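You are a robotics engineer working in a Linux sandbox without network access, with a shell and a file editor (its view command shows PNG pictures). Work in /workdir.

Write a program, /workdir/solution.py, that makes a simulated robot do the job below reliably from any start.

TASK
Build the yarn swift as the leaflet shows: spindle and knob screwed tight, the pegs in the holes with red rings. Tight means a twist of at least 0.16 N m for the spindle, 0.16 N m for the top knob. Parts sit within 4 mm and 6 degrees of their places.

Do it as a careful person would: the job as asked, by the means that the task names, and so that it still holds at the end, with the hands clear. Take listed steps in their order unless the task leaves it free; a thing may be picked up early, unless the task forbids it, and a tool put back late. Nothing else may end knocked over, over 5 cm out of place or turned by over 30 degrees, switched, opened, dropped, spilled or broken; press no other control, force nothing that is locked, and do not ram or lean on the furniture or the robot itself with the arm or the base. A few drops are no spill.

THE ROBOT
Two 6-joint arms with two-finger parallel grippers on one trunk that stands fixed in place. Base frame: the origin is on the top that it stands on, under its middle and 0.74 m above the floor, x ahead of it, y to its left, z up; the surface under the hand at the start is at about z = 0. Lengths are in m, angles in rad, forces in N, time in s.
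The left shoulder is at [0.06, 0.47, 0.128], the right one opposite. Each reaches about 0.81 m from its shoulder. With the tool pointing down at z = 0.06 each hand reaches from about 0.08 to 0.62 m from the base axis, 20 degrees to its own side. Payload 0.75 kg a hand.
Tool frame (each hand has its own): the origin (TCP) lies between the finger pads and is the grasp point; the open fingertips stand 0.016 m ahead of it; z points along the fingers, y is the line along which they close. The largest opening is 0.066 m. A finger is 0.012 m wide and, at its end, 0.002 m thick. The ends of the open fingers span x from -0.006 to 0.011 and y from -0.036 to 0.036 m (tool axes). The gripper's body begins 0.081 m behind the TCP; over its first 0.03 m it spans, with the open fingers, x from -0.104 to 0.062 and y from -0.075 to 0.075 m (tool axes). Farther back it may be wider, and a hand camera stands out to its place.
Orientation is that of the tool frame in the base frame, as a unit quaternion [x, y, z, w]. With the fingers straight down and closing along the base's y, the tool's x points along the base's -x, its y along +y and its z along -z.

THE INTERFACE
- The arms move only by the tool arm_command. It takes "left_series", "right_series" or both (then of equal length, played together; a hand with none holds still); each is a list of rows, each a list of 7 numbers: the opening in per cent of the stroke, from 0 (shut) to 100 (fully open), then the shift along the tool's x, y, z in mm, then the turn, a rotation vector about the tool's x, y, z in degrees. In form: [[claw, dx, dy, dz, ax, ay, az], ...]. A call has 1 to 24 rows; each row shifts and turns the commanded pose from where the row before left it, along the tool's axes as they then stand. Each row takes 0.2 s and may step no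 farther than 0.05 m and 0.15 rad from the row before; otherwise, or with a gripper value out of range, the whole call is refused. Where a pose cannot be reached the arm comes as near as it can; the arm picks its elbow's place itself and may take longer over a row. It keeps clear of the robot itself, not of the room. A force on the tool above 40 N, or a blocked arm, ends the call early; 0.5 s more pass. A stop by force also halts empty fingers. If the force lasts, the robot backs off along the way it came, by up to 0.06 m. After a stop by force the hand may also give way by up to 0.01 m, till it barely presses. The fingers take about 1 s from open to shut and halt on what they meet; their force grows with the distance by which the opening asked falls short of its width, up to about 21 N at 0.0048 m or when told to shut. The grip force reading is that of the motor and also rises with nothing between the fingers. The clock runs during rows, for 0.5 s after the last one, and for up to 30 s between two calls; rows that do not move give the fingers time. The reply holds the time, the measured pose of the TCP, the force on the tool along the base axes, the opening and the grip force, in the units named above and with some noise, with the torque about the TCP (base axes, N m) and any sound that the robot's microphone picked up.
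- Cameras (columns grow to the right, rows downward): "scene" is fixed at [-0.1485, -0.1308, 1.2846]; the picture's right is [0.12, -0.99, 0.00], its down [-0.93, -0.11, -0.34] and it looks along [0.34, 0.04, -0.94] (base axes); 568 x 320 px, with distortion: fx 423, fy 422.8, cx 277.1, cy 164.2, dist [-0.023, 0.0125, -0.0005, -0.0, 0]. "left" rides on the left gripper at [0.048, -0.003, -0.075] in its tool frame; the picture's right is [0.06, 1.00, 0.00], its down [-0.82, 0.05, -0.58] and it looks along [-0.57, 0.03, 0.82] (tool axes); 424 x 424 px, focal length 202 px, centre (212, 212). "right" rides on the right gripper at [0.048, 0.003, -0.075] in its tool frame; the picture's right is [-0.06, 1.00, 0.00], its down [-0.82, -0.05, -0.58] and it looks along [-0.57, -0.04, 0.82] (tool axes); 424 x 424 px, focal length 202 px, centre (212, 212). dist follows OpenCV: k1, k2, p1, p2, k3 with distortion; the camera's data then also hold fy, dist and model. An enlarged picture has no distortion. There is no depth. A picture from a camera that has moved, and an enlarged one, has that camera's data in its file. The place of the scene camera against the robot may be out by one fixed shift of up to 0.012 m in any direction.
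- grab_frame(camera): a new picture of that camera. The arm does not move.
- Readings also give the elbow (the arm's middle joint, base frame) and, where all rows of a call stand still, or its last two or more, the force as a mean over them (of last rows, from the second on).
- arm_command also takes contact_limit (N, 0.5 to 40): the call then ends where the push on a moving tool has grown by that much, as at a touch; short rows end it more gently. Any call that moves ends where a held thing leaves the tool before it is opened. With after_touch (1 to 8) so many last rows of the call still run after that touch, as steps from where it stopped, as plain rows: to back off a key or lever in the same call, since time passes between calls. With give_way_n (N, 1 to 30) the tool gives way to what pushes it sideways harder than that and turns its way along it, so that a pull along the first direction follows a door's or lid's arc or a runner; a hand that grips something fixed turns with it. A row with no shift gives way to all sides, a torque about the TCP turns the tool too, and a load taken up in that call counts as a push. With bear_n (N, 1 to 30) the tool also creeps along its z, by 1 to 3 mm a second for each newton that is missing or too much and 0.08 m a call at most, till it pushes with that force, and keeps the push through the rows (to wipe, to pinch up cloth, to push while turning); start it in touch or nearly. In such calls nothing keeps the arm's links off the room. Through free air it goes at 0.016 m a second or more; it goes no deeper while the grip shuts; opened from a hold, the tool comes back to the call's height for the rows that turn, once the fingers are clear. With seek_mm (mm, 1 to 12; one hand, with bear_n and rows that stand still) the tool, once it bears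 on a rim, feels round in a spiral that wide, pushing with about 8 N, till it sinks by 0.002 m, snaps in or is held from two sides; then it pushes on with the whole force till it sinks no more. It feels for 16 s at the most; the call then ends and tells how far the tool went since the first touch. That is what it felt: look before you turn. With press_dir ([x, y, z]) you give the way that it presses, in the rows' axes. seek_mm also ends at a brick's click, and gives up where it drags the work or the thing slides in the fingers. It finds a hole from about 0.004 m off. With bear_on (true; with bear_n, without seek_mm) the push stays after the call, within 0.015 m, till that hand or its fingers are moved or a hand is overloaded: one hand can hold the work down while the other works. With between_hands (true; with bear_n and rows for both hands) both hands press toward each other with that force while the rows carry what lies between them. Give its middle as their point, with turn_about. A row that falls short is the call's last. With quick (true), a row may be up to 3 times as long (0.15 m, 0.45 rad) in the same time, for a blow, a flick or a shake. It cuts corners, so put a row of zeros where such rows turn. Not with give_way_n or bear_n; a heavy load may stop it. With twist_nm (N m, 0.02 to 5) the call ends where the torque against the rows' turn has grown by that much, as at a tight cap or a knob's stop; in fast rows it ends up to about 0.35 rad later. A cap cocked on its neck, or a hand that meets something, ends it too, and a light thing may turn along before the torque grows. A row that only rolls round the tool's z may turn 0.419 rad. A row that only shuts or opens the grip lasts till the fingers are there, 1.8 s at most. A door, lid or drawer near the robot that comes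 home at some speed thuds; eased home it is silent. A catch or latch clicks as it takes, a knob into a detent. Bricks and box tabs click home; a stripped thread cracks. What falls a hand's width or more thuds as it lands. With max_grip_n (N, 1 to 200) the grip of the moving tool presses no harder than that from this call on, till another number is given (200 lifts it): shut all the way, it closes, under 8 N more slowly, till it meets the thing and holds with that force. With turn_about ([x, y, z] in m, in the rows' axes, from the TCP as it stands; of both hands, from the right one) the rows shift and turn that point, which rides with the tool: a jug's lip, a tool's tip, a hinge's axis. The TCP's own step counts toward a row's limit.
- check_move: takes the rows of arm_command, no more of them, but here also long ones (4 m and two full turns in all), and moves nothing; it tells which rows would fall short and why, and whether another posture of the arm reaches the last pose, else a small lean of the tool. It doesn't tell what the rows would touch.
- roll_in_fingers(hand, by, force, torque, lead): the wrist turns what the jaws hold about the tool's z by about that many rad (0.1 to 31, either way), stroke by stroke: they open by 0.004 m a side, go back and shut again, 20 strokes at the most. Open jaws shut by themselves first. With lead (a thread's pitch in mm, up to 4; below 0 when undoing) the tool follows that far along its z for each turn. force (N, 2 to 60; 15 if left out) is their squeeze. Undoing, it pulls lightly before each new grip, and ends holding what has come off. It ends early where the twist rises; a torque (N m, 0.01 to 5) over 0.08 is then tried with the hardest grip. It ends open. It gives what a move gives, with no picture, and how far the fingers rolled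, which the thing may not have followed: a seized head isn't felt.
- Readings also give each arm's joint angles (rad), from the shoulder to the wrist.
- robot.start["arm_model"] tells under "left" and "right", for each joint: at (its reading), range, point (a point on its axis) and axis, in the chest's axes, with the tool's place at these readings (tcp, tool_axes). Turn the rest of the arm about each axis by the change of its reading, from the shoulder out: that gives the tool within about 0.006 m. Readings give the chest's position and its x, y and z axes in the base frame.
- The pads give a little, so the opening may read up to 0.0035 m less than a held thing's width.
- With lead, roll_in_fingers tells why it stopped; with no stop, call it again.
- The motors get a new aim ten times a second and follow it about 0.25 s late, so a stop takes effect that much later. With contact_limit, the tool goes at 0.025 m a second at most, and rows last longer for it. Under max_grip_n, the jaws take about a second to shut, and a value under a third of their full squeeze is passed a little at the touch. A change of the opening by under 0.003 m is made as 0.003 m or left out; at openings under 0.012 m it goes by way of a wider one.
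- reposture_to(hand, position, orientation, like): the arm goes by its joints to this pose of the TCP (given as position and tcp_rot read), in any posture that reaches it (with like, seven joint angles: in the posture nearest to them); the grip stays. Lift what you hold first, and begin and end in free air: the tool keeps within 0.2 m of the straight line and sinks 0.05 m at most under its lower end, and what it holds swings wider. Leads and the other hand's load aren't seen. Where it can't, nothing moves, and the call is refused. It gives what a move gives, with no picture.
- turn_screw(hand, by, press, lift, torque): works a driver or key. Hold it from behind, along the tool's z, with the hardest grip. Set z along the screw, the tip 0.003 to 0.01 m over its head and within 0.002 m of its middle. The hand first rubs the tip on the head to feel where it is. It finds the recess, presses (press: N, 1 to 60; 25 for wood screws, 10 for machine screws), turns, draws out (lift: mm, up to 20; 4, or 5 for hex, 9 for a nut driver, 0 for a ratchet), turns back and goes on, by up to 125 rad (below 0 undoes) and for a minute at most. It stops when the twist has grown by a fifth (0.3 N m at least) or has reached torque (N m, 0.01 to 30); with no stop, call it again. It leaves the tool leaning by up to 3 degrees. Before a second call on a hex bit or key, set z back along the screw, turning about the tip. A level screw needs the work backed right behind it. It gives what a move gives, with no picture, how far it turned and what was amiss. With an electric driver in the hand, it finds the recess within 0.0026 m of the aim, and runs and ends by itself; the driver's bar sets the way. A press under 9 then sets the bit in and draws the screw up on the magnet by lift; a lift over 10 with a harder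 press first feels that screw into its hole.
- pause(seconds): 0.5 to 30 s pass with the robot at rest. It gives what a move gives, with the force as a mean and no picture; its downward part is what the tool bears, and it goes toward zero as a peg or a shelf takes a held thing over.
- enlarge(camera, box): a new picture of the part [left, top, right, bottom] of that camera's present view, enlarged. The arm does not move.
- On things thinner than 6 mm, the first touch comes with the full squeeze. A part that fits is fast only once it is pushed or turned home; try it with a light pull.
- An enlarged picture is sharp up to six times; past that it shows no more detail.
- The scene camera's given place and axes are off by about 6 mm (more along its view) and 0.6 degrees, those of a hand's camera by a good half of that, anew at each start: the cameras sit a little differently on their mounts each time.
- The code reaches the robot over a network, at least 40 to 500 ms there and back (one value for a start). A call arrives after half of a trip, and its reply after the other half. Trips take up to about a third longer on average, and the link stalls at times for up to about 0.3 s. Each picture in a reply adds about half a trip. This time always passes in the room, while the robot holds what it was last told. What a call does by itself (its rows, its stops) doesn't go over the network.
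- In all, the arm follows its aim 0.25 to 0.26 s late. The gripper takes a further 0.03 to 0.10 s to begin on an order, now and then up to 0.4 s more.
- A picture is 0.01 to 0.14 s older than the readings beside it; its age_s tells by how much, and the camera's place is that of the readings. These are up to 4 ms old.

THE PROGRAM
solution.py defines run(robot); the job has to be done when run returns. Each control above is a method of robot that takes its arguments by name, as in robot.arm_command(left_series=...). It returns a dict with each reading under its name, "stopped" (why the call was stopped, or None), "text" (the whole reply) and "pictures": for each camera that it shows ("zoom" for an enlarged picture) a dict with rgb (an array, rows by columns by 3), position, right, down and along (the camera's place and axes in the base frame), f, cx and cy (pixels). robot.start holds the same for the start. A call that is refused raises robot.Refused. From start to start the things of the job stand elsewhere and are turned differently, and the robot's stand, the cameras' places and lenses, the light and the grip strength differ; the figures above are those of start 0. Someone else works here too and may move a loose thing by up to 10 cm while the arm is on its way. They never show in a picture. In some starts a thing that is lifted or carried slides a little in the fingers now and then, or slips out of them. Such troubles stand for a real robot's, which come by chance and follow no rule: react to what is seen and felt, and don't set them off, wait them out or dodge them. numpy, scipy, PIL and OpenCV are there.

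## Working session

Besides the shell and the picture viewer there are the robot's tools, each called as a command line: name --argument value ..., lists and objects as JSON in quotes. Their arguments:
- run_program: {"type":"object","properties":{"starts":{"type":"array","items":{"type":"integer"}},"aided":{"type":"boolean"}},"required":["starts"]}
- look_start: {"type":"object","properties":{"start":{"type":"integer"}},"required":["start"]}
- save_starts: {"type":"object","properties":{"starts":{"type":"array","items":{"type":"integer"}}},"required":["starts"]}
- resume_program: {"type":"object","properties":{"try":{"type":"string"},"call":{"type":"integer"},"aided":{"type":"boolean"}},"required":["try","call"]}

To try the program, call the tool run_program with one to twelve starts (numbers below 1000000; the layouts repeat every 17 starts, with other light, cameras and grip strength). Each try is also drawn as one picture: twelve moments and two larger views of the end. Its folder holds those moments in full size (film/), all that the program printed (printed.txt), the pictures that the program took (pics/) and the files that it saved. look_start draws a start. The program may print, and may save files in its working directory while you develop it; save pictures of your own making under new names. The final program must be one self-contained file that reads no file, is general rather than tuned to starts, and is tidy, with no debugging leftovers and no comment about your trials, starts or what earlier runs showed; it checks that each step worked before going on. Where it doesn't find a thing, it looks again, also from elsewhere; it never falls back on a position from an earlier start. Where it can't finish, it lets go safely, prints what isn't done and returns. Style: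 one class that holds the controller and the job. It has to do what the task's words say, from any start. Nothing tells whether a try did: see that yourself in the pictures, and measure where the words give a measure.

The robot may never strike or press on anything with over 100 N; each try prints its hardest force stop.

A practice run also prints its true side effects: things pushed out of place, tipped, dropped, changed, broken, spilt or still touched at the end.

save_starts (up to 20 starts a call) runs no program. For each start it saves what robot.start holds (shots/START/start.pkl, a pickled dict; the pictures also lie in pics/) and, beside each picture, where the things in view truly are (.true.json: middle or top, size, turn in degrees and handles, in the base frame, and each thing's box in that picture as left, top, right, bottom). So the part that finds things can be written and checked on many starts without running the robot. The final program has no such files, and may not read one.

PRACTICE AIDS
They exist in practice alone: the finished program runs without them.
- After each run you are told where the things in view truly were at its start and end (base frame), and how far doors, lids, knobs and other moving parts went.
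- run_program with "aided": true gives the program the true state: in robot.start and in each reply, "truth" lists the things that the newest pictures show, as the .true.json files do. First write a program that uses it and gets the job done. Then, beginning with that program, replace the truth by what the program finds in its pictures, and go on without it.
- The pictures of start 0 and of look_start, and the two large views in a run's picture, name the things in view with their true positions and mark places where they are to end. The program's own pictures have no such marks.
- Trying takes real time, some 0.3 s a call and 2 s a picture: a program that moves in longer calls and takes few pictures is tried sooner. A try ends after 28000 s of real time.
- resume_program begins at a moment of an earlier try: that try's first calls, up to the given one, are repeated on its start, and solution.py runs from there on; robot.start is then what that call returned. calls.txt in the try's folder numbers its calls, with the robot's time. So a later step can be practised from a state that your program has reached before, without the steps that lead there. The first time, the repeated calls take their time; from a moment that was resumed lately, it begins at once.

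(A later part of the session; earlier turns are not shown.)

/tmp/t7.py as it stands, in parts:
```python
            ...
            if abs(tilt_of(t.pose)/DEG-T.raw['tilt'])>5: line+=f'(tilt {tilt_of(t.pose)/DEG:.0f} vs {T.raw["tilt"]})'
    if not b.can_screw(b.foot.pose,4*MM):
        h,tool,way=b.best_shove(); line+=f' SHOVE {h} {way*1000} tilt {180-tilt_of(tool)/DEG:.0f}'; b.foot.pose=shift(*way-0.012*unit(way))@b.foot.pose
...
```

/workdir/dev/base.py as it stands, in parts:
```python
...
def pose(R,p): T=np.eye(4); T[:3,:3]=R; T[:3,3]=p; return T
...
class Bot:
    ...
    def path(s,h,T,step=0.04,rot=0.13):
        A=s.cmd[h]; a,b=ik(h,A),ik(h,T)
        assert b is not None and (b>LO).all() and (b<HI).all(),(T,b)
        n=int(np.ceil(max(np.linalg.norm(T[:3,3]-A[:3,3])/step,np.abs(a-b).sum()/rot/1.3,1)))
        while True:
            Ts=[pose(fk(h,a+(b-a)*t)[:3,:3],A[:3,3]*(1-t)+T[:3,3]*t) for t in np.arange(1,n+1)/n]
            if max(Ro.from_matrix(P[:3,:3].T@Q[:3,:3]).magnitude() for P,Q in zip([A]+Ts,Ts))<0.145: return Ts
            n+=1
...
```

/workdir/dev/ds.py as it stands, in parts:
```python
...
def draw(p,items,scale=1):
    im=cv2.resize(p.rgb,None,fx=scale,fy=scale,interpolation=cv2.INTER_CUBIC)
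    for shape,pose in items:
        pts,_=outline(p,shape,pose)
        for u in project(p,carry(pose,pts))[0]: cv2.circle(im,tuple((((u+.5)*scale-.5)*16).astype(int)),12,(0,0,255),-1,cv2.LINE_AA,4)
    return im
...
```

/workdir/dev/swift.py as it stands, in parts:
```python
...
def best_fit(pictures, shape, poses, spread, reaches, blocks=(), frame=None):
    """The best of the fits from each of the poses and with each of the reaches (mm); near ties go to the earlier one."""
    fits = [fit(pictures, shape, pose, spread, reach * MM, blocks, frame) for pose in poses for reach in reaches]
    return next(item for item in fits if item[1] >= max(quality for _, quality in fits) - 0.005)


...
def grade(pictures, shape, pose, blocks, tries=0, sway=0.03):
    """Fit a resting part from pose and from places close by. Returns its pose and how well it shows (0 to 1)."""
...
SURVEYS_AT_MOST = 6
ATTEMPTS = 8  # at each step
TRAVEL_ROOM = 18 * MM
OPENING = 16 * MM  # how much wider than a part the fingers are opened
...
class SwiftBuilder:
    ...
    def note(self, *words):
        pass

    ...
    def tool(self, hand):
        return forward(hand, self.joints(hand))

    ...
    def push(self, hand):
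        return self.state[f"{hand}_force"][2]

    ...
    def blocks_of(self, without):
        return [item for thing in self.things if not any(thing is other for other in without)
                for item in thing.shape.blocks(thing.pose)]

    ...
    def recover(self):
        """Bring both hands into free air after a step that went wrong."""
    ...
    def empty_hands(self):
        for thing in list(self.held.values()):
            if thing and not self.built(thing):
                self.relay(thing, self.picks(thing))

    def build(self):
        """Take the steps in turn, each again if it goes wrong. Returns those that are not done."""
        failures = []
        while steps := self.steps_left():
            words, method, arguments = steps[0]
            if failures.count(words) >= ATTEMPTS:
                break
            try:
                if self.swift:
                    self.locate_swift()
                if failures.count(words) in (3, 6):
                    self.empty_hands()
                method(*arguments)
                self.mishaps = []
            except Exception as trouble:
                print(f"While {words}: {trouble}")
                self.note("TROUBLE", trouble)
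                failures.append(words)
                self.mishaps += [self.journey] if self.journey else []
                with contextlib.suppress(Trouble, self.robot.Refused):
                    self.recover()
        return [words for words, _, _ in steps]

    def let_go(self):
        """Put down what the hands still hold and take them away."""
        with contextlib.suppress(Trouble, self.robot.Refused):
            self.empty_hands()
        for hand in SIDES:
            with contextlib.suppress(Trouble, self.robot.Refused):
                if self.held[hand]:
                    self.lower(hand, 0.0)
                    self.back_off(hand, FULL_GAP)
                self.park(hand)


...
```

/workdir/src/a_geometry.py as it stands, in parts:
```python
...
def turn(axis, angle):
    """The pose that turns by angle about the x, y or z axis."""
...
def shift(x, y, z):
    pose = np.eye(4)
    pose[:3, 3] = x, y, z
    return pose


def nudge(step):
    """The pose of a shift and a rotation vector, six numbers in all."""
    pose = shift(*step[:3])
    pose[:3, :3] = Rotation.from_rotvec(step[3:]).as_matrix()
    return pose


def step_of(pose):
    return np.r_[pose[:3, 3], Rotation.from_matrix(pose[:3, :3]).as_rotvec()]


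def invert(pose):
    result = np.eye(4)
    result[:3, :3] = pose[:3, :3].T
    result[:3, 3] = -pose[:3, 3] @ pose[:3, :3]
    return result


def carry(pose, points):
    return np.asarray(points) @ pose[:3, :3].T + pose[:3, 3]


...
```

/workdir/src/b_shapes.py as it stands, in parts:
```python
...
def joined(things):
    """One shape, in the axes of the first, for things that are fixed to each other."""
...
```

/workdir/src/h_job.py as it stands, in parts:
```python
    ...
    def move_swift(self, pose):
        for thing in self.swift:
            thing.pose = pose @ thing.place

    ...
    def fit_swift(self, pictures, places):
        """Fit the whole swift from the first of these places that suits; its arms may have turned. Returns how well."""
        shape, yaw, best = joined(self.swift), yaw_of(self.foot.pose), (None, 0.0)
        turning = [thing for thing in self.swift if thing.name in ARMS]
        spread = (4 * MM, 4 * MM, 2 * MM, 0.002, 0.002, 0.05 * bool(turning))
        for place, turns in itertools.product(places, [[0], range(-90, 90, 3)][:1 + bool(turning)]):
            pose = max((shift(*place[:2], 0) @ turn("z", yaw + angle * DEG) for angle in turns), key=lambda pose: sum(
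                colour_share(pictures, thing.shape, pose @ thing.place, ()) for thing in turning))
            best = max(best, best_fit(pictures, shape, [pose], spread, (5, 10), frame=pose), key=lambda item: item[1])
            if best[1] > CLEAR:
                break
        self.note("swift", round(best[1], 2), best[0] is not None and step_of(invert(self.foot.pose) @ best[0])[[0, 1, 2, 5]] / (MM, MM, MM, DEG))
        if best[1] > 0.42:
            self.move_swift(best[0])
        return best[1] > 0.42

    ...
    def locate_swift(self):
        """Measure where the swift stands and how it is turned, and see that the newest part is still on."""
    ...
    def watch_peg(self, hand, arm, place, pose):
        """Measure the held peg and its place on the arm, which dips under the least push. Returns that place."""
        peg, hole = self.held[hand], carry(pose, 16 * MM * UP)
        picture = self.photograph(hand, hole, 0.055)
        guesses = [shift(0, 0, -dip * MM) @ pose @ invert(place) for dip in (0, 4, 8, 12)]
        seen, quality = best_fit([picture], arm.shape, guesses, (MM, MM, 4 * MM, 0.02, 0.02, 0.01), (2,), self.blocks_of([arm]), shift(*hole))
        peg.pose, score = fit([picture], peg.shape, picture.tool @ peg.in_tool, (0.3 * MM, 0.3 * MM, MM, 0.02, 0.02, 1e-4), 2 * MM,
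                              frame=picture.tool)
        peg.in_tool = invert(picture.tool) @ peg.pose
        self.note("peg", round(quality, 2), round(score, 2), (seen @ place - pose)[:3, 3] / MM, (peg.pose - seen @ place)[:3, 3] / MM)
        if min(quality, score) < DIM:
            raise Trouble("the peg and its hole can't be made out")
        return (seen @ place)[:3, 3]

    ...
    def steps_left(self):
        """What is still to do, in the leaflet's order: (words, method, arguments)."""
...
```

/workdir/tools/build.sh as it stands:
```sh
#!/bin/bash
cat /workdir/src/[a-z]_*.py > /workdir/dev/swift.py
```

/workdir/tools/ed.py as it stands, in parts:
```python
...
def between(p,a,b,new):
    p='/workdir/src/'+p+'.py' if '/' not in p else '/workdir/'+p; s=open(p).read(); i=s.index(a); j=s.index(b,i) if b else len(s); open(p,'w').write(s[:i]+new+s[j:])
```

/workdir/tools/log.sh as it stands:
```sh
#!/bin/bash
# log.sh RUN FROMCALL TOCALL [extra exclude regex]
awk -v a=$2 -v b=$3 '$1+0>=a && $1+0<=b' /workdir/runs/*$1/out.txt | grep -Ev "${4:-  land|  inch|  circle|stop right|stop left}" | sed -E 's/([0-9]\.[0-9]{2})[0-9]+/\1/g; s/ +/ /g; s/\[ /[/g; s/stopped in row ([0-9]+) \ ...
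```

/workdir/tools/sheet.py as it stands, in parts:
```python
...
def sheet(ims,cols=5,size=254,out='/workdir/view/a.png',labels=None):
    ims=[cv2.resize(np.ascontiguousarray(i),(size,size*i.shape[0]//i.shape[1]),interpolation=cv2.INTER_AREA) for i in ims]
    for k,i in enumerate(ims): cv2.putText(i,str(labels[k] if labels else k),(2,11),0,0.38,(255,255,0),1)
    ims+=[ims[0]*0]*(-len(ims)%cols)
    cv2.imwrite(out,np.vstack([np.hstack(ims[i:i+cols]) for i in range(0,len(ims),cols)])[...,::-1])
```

```bash
cd /workdir; sed -i "s/    if not b.can_screw(b.foot.pose,4\*MM):/    if not b.can_screw(4*MM):/; s/        h,tool,way=b.best_shove().*/        h,tool,way=b.best_drag(b.swift,lambda:b.can_screw(12*MM)); line+=f' DRAG {h} {way*1000}'; b.foot.pose=shift(*way)@b.foot.pose/" /tmp/t7.py; (tools/py /tmp/t7.py 18 19 21 22 24 26 27 28 30 31 32 33 > /tmp/t7.out 2>&1 &) ; tools/log.sh 034_start63 676 712; echo; tools/log.sh 034_start86 495 530;echo; tools/log.sh 034_start89 730 762; echo;  tools/log.sh 034_start89 92 170
```

```text
678 1293 in hand peg 0.61 [-0.39 0.22 0.79 0.06 0.49 -0.01]
678 1293 sight 0.69 [1.11 -3.18 -1.44] [1.03 -1.68 -1.66]
683 1303 peg 0.64 0.69 [-0.17 -0.02 -7.78] [0.28 -0.25 17.02]
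685 1309 peg 0.41 0.7 [1.5 -1.72 -0.58] [-0.47 -2.57 6.1 ]
687 1310 peg 0.41 0.69 [2.06 -1.52 -5.87] [-0.22 -2.35 4.72]
689 1316 peg 0.19 0.61 [-0.01 0.27 -8.9 ] [2.83 -6.62 5.37]
689 1316 TROUBLE the peg and its hole can't be made out
693 1321 ===== setting a peg in the dark arm real 2053 cpu 135
702 1338 swift 0.61 [-2.61 0.97 0.75 -4.13]
708 1353 in hand peg 0.64 [-0.67 0.25 1.39 -0.07 -0.15 -0.01]
708 1353 sight 0.72 [0.3 1.59 -0.93] [0.07 -0.05 -0.79]

495 1019 peg 0.29 0.71 [0.4 -2.87 -12.8 ] [1.59 -2.15 21.93]
500 1022 in hand peg 0.72 [-0.07 -0.03 1.65 -0.07 -2.13 -0. ]
500 1022 sight 0.77 [1.91 -4.65 0.68] [0.45 -0.12 1.54]
504 1031 peg 0.71 0.69 [0.35 0.08 -5.93] [-0.13 -1.08 14.98]
506 1037 peg 0.46 0.72 [1.58 -2.86 -7.23] [0.9 -0.62 15.61]
508 1043 peg 0.21 0.73 [0.84 -2.1 -11.56] [2.63 -2.57 19.57]
508 1043 TROUBLE the peg and its hole can't be made out
512 1048 ===== setting a peg in the pale arm real 1683 cpu 124
521 1067 swift 0.41 [1.63 2.58 1.45 4.46]
521 1067 swift 0.22 [16.45 3.61 1.29 4.44]
527 1095 swift 0.4 [1.97 2.49 1.33 4.42]

730 1480 gap peg 19.5
732 1482 in hand peg 0.63 [1.24 -0.22 0.6 0.52 0. -0.01]
737 1490 in hand peg 0.71 [0.55 -0.46 4.27 0.05 -1.03 -0.01]
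737 1490 sight 0.83 [-0.77 -0.01 -0.03] [0.16 0.14 -0.11]
741 1498 peg 0.76 0.69 [0.94 -0.57 -5.61] [0.09 -0.39 14.54]
743 1504 peg 0.22 0.7 [1.2 -2.36 -5.66] [1.72 -2.93 16.04]
743 1504 TROUBLE the peg and its hole can't be made out
745 1507 ===== setting a peg in the pale arm real 2295 cpu 171
753 1526 swift 0.54 [-0.78 -0.44 3.22 3.78]
758 1542 in hand peg 0.65 [0.87 -0.39 3.86 0.08 -1.27 -0. ]
758 1542 sight 0.84 [-0.51 1.64 -2.53] [0.19 0.11 -0.67]
762 1550 peg 0.78 0.63 [0.15 -0.16 -6.32] [0.88 -0.89 15.68]

95 205 in hand spindle 0.64 [-0.25 -0.27 -1.51 0.08 0.07 -0. ]
100 213 in hand spindle 0.64 [-1.28 -0.58 -0.55 0.03 1.3 0. ]
100 213 sight 0.79 [-0.5 0.33 -0.8 ] [-0.2 -0.12 0. ]
105 223 rim 8.99 [5.44 -5.76]
111 233 lower 9.08 7.69 [0.88 0.25] [-1.5, -4.7, 14.5]
113 238 wiggle 0.8 9.08 [1.17 0.65] [-1.9, -3.9, 14.3]
115 243 wiggle 1.5 9.27 [1.44 -0.5 ] [0.3, -1.5, 13.1]
115 243 TROUBLE the spindle does not find its thread
117 245 ===== putting on the spindle real 394 cpu 34
123 262 swift 0.71 [-0.23 0.15 3.75 0. ]
130 279 in hand spindle 0.62 [-1.95 -0.6 0.35 -0.22 1.84 0.01]
130 279 sight 0.79 [0.41 0.13 -3.79] [-0.13 -0.07 0.01]
133 285 rim 8.47 [0.53 -8.28]
140 297 lower 8.31 7.17 [0.2 -0.39] [-1.8, -3.4, 15.2]
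142 302 wiggle 0.8 8.25 [0.49 -0.23] [-1.7, -3.1, 15.2]
144 307 wiggle 1.5 8.18 [0.61 0.03] [-1.7, -3.7, 15.6]
144 307 TROUBLE the spindle does not find its thread
146 309 ===== putting on the spindle real 484 cpu 37
151 324 swift 0.68 [-0.37 0.34 3.88 0. ]
158 341 in hand spindle 0.64 [-1.6 -0.68 -0.13 -0.01 1.47 0. ]
158 341 sight 0.8 [0.26 -0.11 -3.92] [-0.08 -0.03 0. ]
161 347 rim 8.52 [7.97 -4.6 ]
168 360 lower 6.08 7.22 [-0.16 0.14] [-1.1, -3.3, 15.9]
169 365 stroke None -1.02 0.0 [199.66 -142.42 62.07] [1.4, 6.5, 2.6] 27.90
170 369 stroke None 0.86 0.02 [197.22 -142.49 61.88] [0.4, 0.7, 0.0] 27.90
```

```bash
cd /workdir; cat > /tmp/a3.py <<'EOF'
from dev.ds import *
ims=[]
for r,n,c in (('034_start63',689,693),('034_start63',685,693),('034_start86',495,512),('034_start86',508,512),('034_start89',743,745)):
    b=ck(r,c); p=pic(r,n); peg=[t for t in b.held.values() if t][0]
    P=[T for k,T in p.things if k=='peg' and np.linalg.norm(T[:3,3]-p.tool[:3,3])<0.12]; P=min(P,key=lambda T:np.linalg.norm(T[:2,3]-p.tool[:2,3]))
    arm,T=min(((k,T) for k,T in p.things if k in ARMS),key=lambda x:abs(carry(invert(x[1]),P[:3,3])[1]))
    side=np.sign(carry(invert(T),P[:3,3])[0]); hole=carry(T,[side*.15,0,.018]); S=SHAPES[arm]; blocks=SHAPES['peg'].blocks(P)
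    old=best_fit([p],S,[shift(0,0,-d*MM)@T for d in (0,4,8,12)],(MM,MM,4*MM,.02,.02,.01),(2,),blocks,shift(*hole))
    G=[T@turn('z',y*DEG)@turn('y',side*d*DEG) for y in (0,-1,1,-2,2,-3,3) for d in (0,1.5,3,4.5)]
    new=best_fit([p],S,G,(MM,MM,4*MM,.02,.02,.01),(2,),blocks,shift(*hole))
    new2=best_fit([p],S,G[:12],(2*MM,2*MM,4*MM,.04,.02,.02),(2,4),blocks,shift(*hole))
    print(r,n,[(round(q,2),step_of(invert(T)@x)/([MM]*3+[DEG]*3)) for x,q in (old,new,new2)])
    ims.append(draw(p,[(S,new2[0])],2))
sheet(ims,3,400)
EOF
tools/py /tmp/a3.py; cat /tmp/t7.out | cut -c1-260
```

```text
034_start63 689 [(np.float64(0.18), array([ 1.33, -2.19, -5.99, -0.93, -0.46, -0.26])), (np.float64(0.72), array([-0.02, -0.01,  0.47, -0.05, -3.08, -3.89])), (np.float64(0.22), array([-1.69,  1.8 , -2.36, -2.14, -2.91, -0.64]))]
034_start63 685 [(np.float64(0.2), array([-0.48,  0.32, -1.63, -0.08,  0.24, -0.07])), (np.float64(0.72), array([-0.39, -0.15,  0.43, -0.14, -0.32, -2.68])), (np.float64(0.72), array([-0.41, -0.19,  0.34, -0.15, -0.3 , -2.69]))]
034_start86 495 [(np.float64(0.3), array([ -1.46,  -1.8 , -13.99,  -0.66,   0.76,   0.46])), (np.float64(0.71), array([-0.56, -0.96,  2.36, -0.07, -0.3 ,  1.75])), (np.float64(0.71), array([-0.57, -0.92,  2.31, -0.04, -0.26,  1.77]))]
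034_start86 508 [(np.float64(0.15), array([-0.1 , -0.35, -2.44,  0.15,  0.82, -0.14])), (np.float64(0.68), array([ 0.34, -0.64,  2.27,  0.03, -0.72,  3.85])), (np.float64(0.18), array([-0.16,  0.69, -1.46, -1.23,  1.54,  1.36]))]
034_start89 743 [(np.float64(0.26), array([-0.99, -4.28, -5.82,  0.08,  1.52, -0.45])), (np.float64(0.77), array([-0.4 , -0.52,  0.19,  0.09, -0.09,  1.93])), (np.float64(0.77), array([-0.4 , -0.49,  0.19,  0.13, -0.08,  1.94]))]
```

View /workdir/view/a.png

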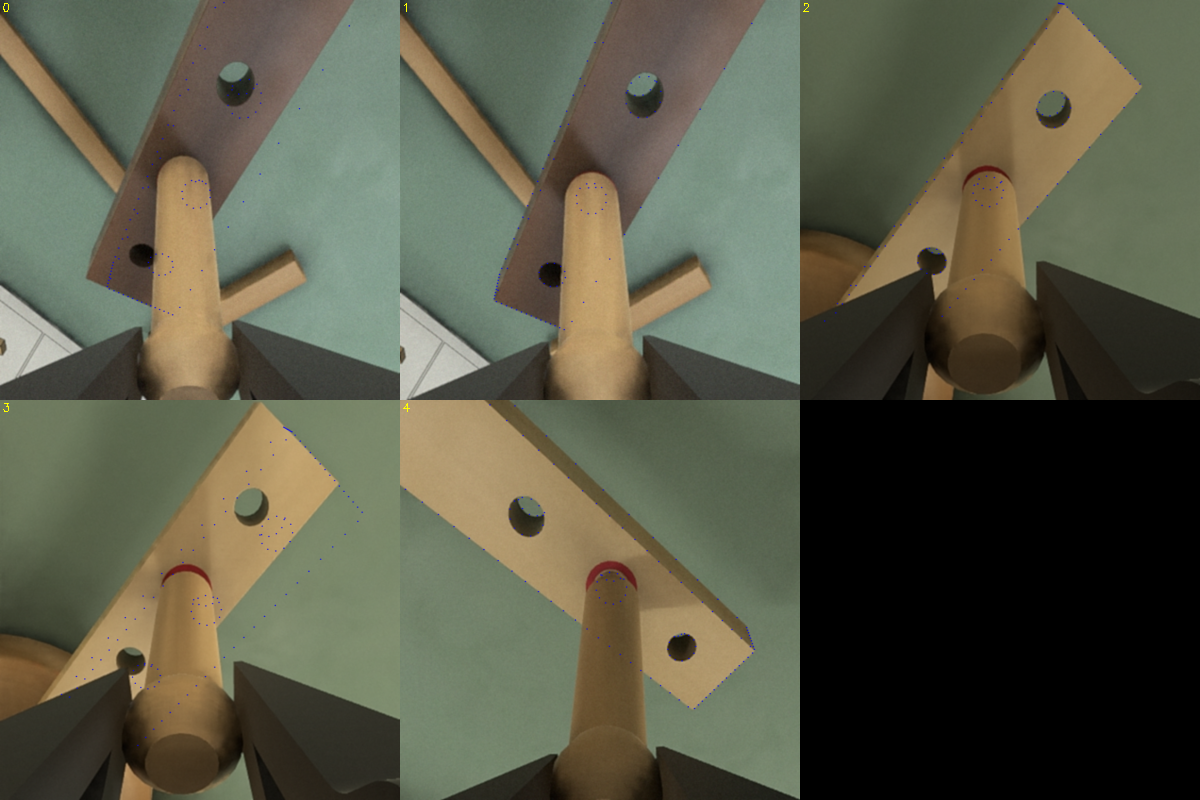

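```bash
cd /workdir; cat > /tmp/e.py <<'EOF'
from tools.ed import *
sub('h_job','''        guesses = [shift(0, 0, -dip * MM) @ pose @ invert(place) for dip in (0, 4, 8, 12)]
''','''        guesses = [pose @ invert(place) @ turn("z", swing * DEG) @ turn("y", np.sign(place[0, 3]) * dip * DEG)
                   for swing in (0, -1, 1, -2, 2, -3, 3, -4, 4, -5, 5) for dip in (0, 1.5, 3, 4.5)]
''')
sub('h_job','''which dips under the least push.''','''which dips and swings under the least push.''')
EOF
PYTHONPATH=. python3 /tmp/e.py; tools/log.sh 034_start86 520 545; grep -h " swift " runs/034_start{63,75,76,81,86,87,88,89,91}/out.txt | awk '{print $4}' | sort -n | head -30 | tr '\n' ' '; cat > /tmp/a3.py <<'EOF'
from dev.ds import *
r='034_start86'; b=ck(r,512); b.note=print
P=[pic(r,n) for n in range(513,522) if os.path.exists(f'runs/{r}/p/{n}.pkl')]; print(len(P))
S=joined(b.swift); F=b.foot.pose@nudge(np.array([1.63e-3,2.58e-3,1.45e-3,0,0,4.46*DEG]))
print(grade(P,b.foot.shape,F,b.blocks_of([b.foot]))[1])
cross=[t for t in b.swift if t.name in ARMS+('peg',)]; C=joined(cross)
G=[F@cross[0].place@turn('x',a*DEG)@turn('y',c*DEG) for a in (0,-3,3) for c in (0,-3,3)]
p,q=best_fit(P,C,G,(MM,MM,MM,.03,.03,.03),(5,),frame=F@cross[0].place); print(q,step_of(invert(F@cross[0].place)@p)/([MM]*3+[DEG]*3))
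sheet([draw(x,[(S,F)],2) for x in P],2,450)
EOF
tools/py /tmp/a3.py;  cat /tmp/t7.out | cut -c1-260
```

```text
521 1067 swift 0.41 [1.63 2.58 1.45 4.46]
521 1067 swift 0.22 [16.45 3.61 1.29 4.44]
527 1095 swift 0.4 [1.97 2.49 1.33 4.42]
531 1105 swift 0.45 [-0.1 2.28 1.42 4.41]
534 1133 swift 0.49 [-0.42 0.07 0.12 0.21]
540 1148 in hand peg 0.54 [-0.23 -0.01 1.8 0.03 -1.14 -0. ]
540 1148 sight 0.74 [0.89 -2.94 -0.58] [-0.31 -0.47 0.36]
0.11 0.11 0.11 0.13 0.14 0.15 0.2 0.22 0.4 0.41 0.45 0.49 0.51 0.51 0.51 0.51 0.52 0.53 0.53 0.53 0.54 0.54 0.54 0.54 0.54 0.54 0.54 0.55 0.55 0.55 4
0.33716649940163973
0.416212270704645 [ 0.12  0.02 -0.04 -0.12  0.31 -0.07]
18 L1 sp0.48 wa0.79 pa0.57 da0.62 kn0.59 | spin l1:0.5>r0:0.7 | wash r3:0.9>r3:0.6 | cross 2.6 128 30s | pale r0:0.3>r0:0.3 | dark r1:0.4>r1:0.5 | knob r0:0.4>r0:0.9
```

View /workdir/view/a.png

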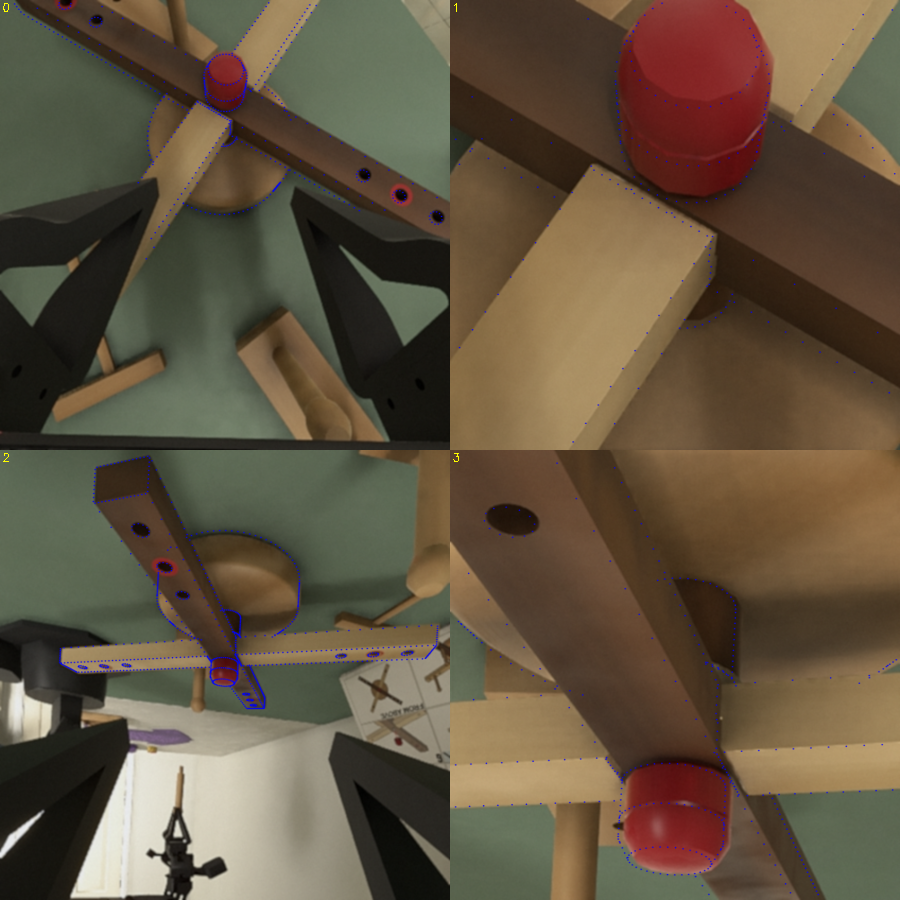

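```bash
cd /workdir; cat > /tmp/e.py <<'EOF'
from tools.ed import *
sub('h_job','''        if best[1] > 0.42:
            self.move_swift(best[0])
        return best[1] > 0.42''','''        if best[1] > FAIR:
            self.move_swift(best[0])
        return best[1] > FAIR''')
between('i_run','    def build(self):','    def let_go(','''    def build(self):
        """Take the steps in turn, each again if it goes wrong. Returns those that are not done."""
        failures = []
        for _ in range(STEPS_AT_MOST):
            steps = self.steps_left()
            if not steps or failures.count(steps[0][0]) >= ATTEMPTS:
                break
            words, method, arguments = steps[0]
            try:
                if self.swift:
                    self.locate_swift()
                if failures.count(words) in (3, 6):
                    self.empty_hands()
                method(*arguments)
                failures, self.mishaps = [other for other in failures if other != words], []
            except Exception as trouble:
                print(f"While {words}: {trouble}")
                self.note("TROUBLE", trouble)
                failures.append(words)
                self.mishaps += [self.journey] if self.journey else []
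                with contextlib.suppress(Trouble, self.robot.Refused):
                    self.recover()
        return [words for words, _, _ in self.steps_left()]

''')
sub('d_motion','''ATTEMPTS = 8  # at each step
''','''STEPS_AT_MOST = 60  # with those that go wrong
ATTEMPTS = 9  # at each step
''')
EOF
PYTHONPATH=. python3 /tmp/e.py; cat > tools/final.py <<'EOF'
"""src/*.py -> one file without the development notes"""
import ast,glob,sys,re
src=''.join(open(f).read() for f in sorted(glob.glob('/workdir/src/[a-z]_*.py')))
tree=ast.parse(src); drop=set()
for node in ast.walk(tree):
    if isinstance(node,ast.Expr) and isinstance(node.value,ast.Call) and getattr(node.value.func,'attr','')=='note':
        drop|=set(range(node.lineno,node.end_lineno+1))
    if isinstance(node,ast.FunctionDef) and node.name in('note','describe'):
        drop|=set(range(node.lineno,node.end_lineno+(2 if node.name=='note' else 3)))
out=''.join(l for i,l in enumerate(src.splitlines(True),1) if i not in drop)
compile(out,'solution','exec'); open(sys.argv[1],'w').write(out)
print(len(out.splitlines()),'lines; over 120:',sum(len(l)>120 for l in out.splitlines()),'longest',max(map(len,out.splitlines())))
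tree=ast.parse(out)
names=[n.id for n in ast.walk(tree) if isinstance(n,ast.Name) and isinstance(n.ctx,ast.Load)]+[n.attr for n in ast.walk(tree) if isinstance(n,ast.Attribute)]
for n in ast.walk(tree):
    if isinstance(n,ast.FunctionDef):
        if n.name not in names and n.name not in('run','__init__'): print('unused def',n.name)
        loads={x.id for x in ast.walk(n) if isinstance(x,ast.Name) and isinstance(x.ctx,ast.Load)}
        for x in ast.walk(n):
            if isinstance(x,ast.Name) and isinstance(x.ctx,ast.Store) and x.id not in loads and x.id!='_': print('unused var',n.name,x.id)
            if isinstance(x,ast.arg) and x.arg not in loads and x.arg!='self': print('unused arg',n.name,x.arg)
for n in tree.body:
    if isinstance(n,ast.Assign):
        for x in ast.walk(n.targets[0]):
            if isinstance(x,ast.Name) and x.id not in names: print('unused const',x.id)
EOF
python3 tools/final.py /tmp/final.py; sleep 420; cat /tmp/t7.out | cut -c1-260
```

```text
2174 lines; over 120: 44 longest 142
unused arg plank eye
unused var marked_hole quality
18 L1 sp0.48 wa0.79 pa0.57 da0.62 kn0.59 | spin l1:0.5>r0:0.7 | wash r3:0.9>r3:0.6 | cross 2.6 128 30s | pale r0:0.3>r0:0.3 | dark r1:0.4>r1:0.5 | knob r0:0.4>r0:0.9
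19 L2 wa0.66 sp0.47 pa0.79 da0.77 kn0.71 | spin l4:0.5>r0:0.6 | wash NONE 0,13 aside (array([ 0.14, -0.3 ,  0.  ]), 'right', 'right') aside (array([0.18, 0.06, 0.  ]), 'left', 'left') 6s | cross 4.5 92 11s | pale l5:1.5>l5:0.9 | dark r1:0.4>r1:0.5 | knob r0:0.
21 L4 wa0.0(tilt 13 vs 0) sp0.51 pa0.58 da0.67 kn0.69 | spin l1:0.5>r0:0.8 | wash l5:0.6>l5:1.0 aside (array([0.22, 0.16, 0.  ]), 'right', 'right') aside (array([0.24, 0.16, 0.  ]), 'right', 'right') 4s | cross 4.0 124 23s | pale r0:0.3>r0:0.3 | dark r1:0.4>r1
22 L5 wa0.73 sp0.47 pa0.7 da0.7 kn0.67 | spin l1:0.5>r0:0.7 | wash l6:0.9>l6:0.9 | cross 2.8 128 17s | pale r0:0.3>r0:0.3 | dark r1:0.5>r1:0.5 | knob NONE 3,1 via (array([ 0.24, -0.54,  0.  ]), 'right', 'right')
24 L7 wa0.8 sp0.48 pa0.71 da0.69 kn0.64 | spin NONE 5,1 via (array([0.2 , 0.04, 0.01]), 'right', 'right') 5s | wash l3:0.7>l3:1.0 | cross 3.2 88 20s | pale r0:0.3>r0:0.4 | dark r1:0.5>r1:0.5 | knob r0:0.5>r0:1.1
26 L9 wa0.74 sp0.44 pa0.79 da0.76 kn0.71 | spin NONE 4,1 via (array([0.31, 0.17, 0.01]), 'left', 'left') 6s | wash l4:0.9>l4:1.1 | cross 3.2 108 11s | pale r0:0.3>r0:0.4 | dark r1:0.4>r1:0.6 | knob r0:0.4>r0:1.2
27 L10 wa0.86 sp0.51 pa0.7 da0.74 kn0.7 DRAG right [39.89  3.    0.  ] | spin NONE 1,2 via (array([0.14, 0.21, 0.01]), 'left', 'left') 6s | wash l2:0.6>l2:0.7 | cross 3.2 40 13s | pale r0:0.4>r0:0.3 | dark r1:0.4>r1:0.6 | knob NONE 4,2 via (array([ 0.34, -0.28
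28 L11 wa0.76 sp0.47 pa0.76 da0.78 kn0.7 | spin l4:1.1>r0:0.8 | wash l2:0.6>l2:0.8 | cross 3.7 108 27s | pale r0:0.3>r0:0.4 | dark r1:0.5>r1:0.6 | knob NONE 1,1 o13 via (array([ 0.22, -0.34,  0.  ]), 'right', 'right')
30 L13 wa0.65 pa0.66 da0.72 sp0.45 kn0.54 | spin NONE 1,1 o13 via (array([ 0.17, -0.09,  0.01]), 'right', 'right') 11s | wash r1:0.9>r1:0.5 | cross 2.8 68 6s | pale r0:0.3>r0:0.2 | dark r1:0.3>r1:0.5 | knob r0:0.8>r0:1.0
31 L14 wa0.76 sp0.45 pa0.66 da0.58 kn0.56 | spin l2:0.6>r0:0.9 | wash l4:0.7>l4:0.9 | cross 8.7 8 11s | pale r1:0.4>r1:0.4 | dark NONE 1,5 via (array([0.34, 0.28, 0.  ]), 'right', 'left') 4s | knob NONE 4,1 via (array([ 0.3 , -0.18,  0.  ]), 'right', 'right')
32 L15 wa0.82 sp0.5 pa0.66 da0.74 kn0.65 | spin l1:0.5>r0:0.6 | wash r6:1.0>r6:0.8 | cross 3.0 96 4s | pale r0:0.3>r0:0.3 | dark r1:0.3>r1:0.5 | knob r0:0.5>r0:1.0
33 L16 wa0.81 sp0.47 pa0.71 da0.68 kn0.66 | spin l1:0.7>r0:0.7 | wash l4:0.7>l4:0.8 | cross 3.5 124 14s | pale r0:0.8>r0:0.3 o9 | dark r1:0.4>r1:0.5 | knob r0:0.4>r0:0.9
```

```bash
cd /workdir; echo '{"recover":1,"troubles":14,"real":5000}' > dev/cfg.json; tools/build.sh
```

```text
(no output)
```

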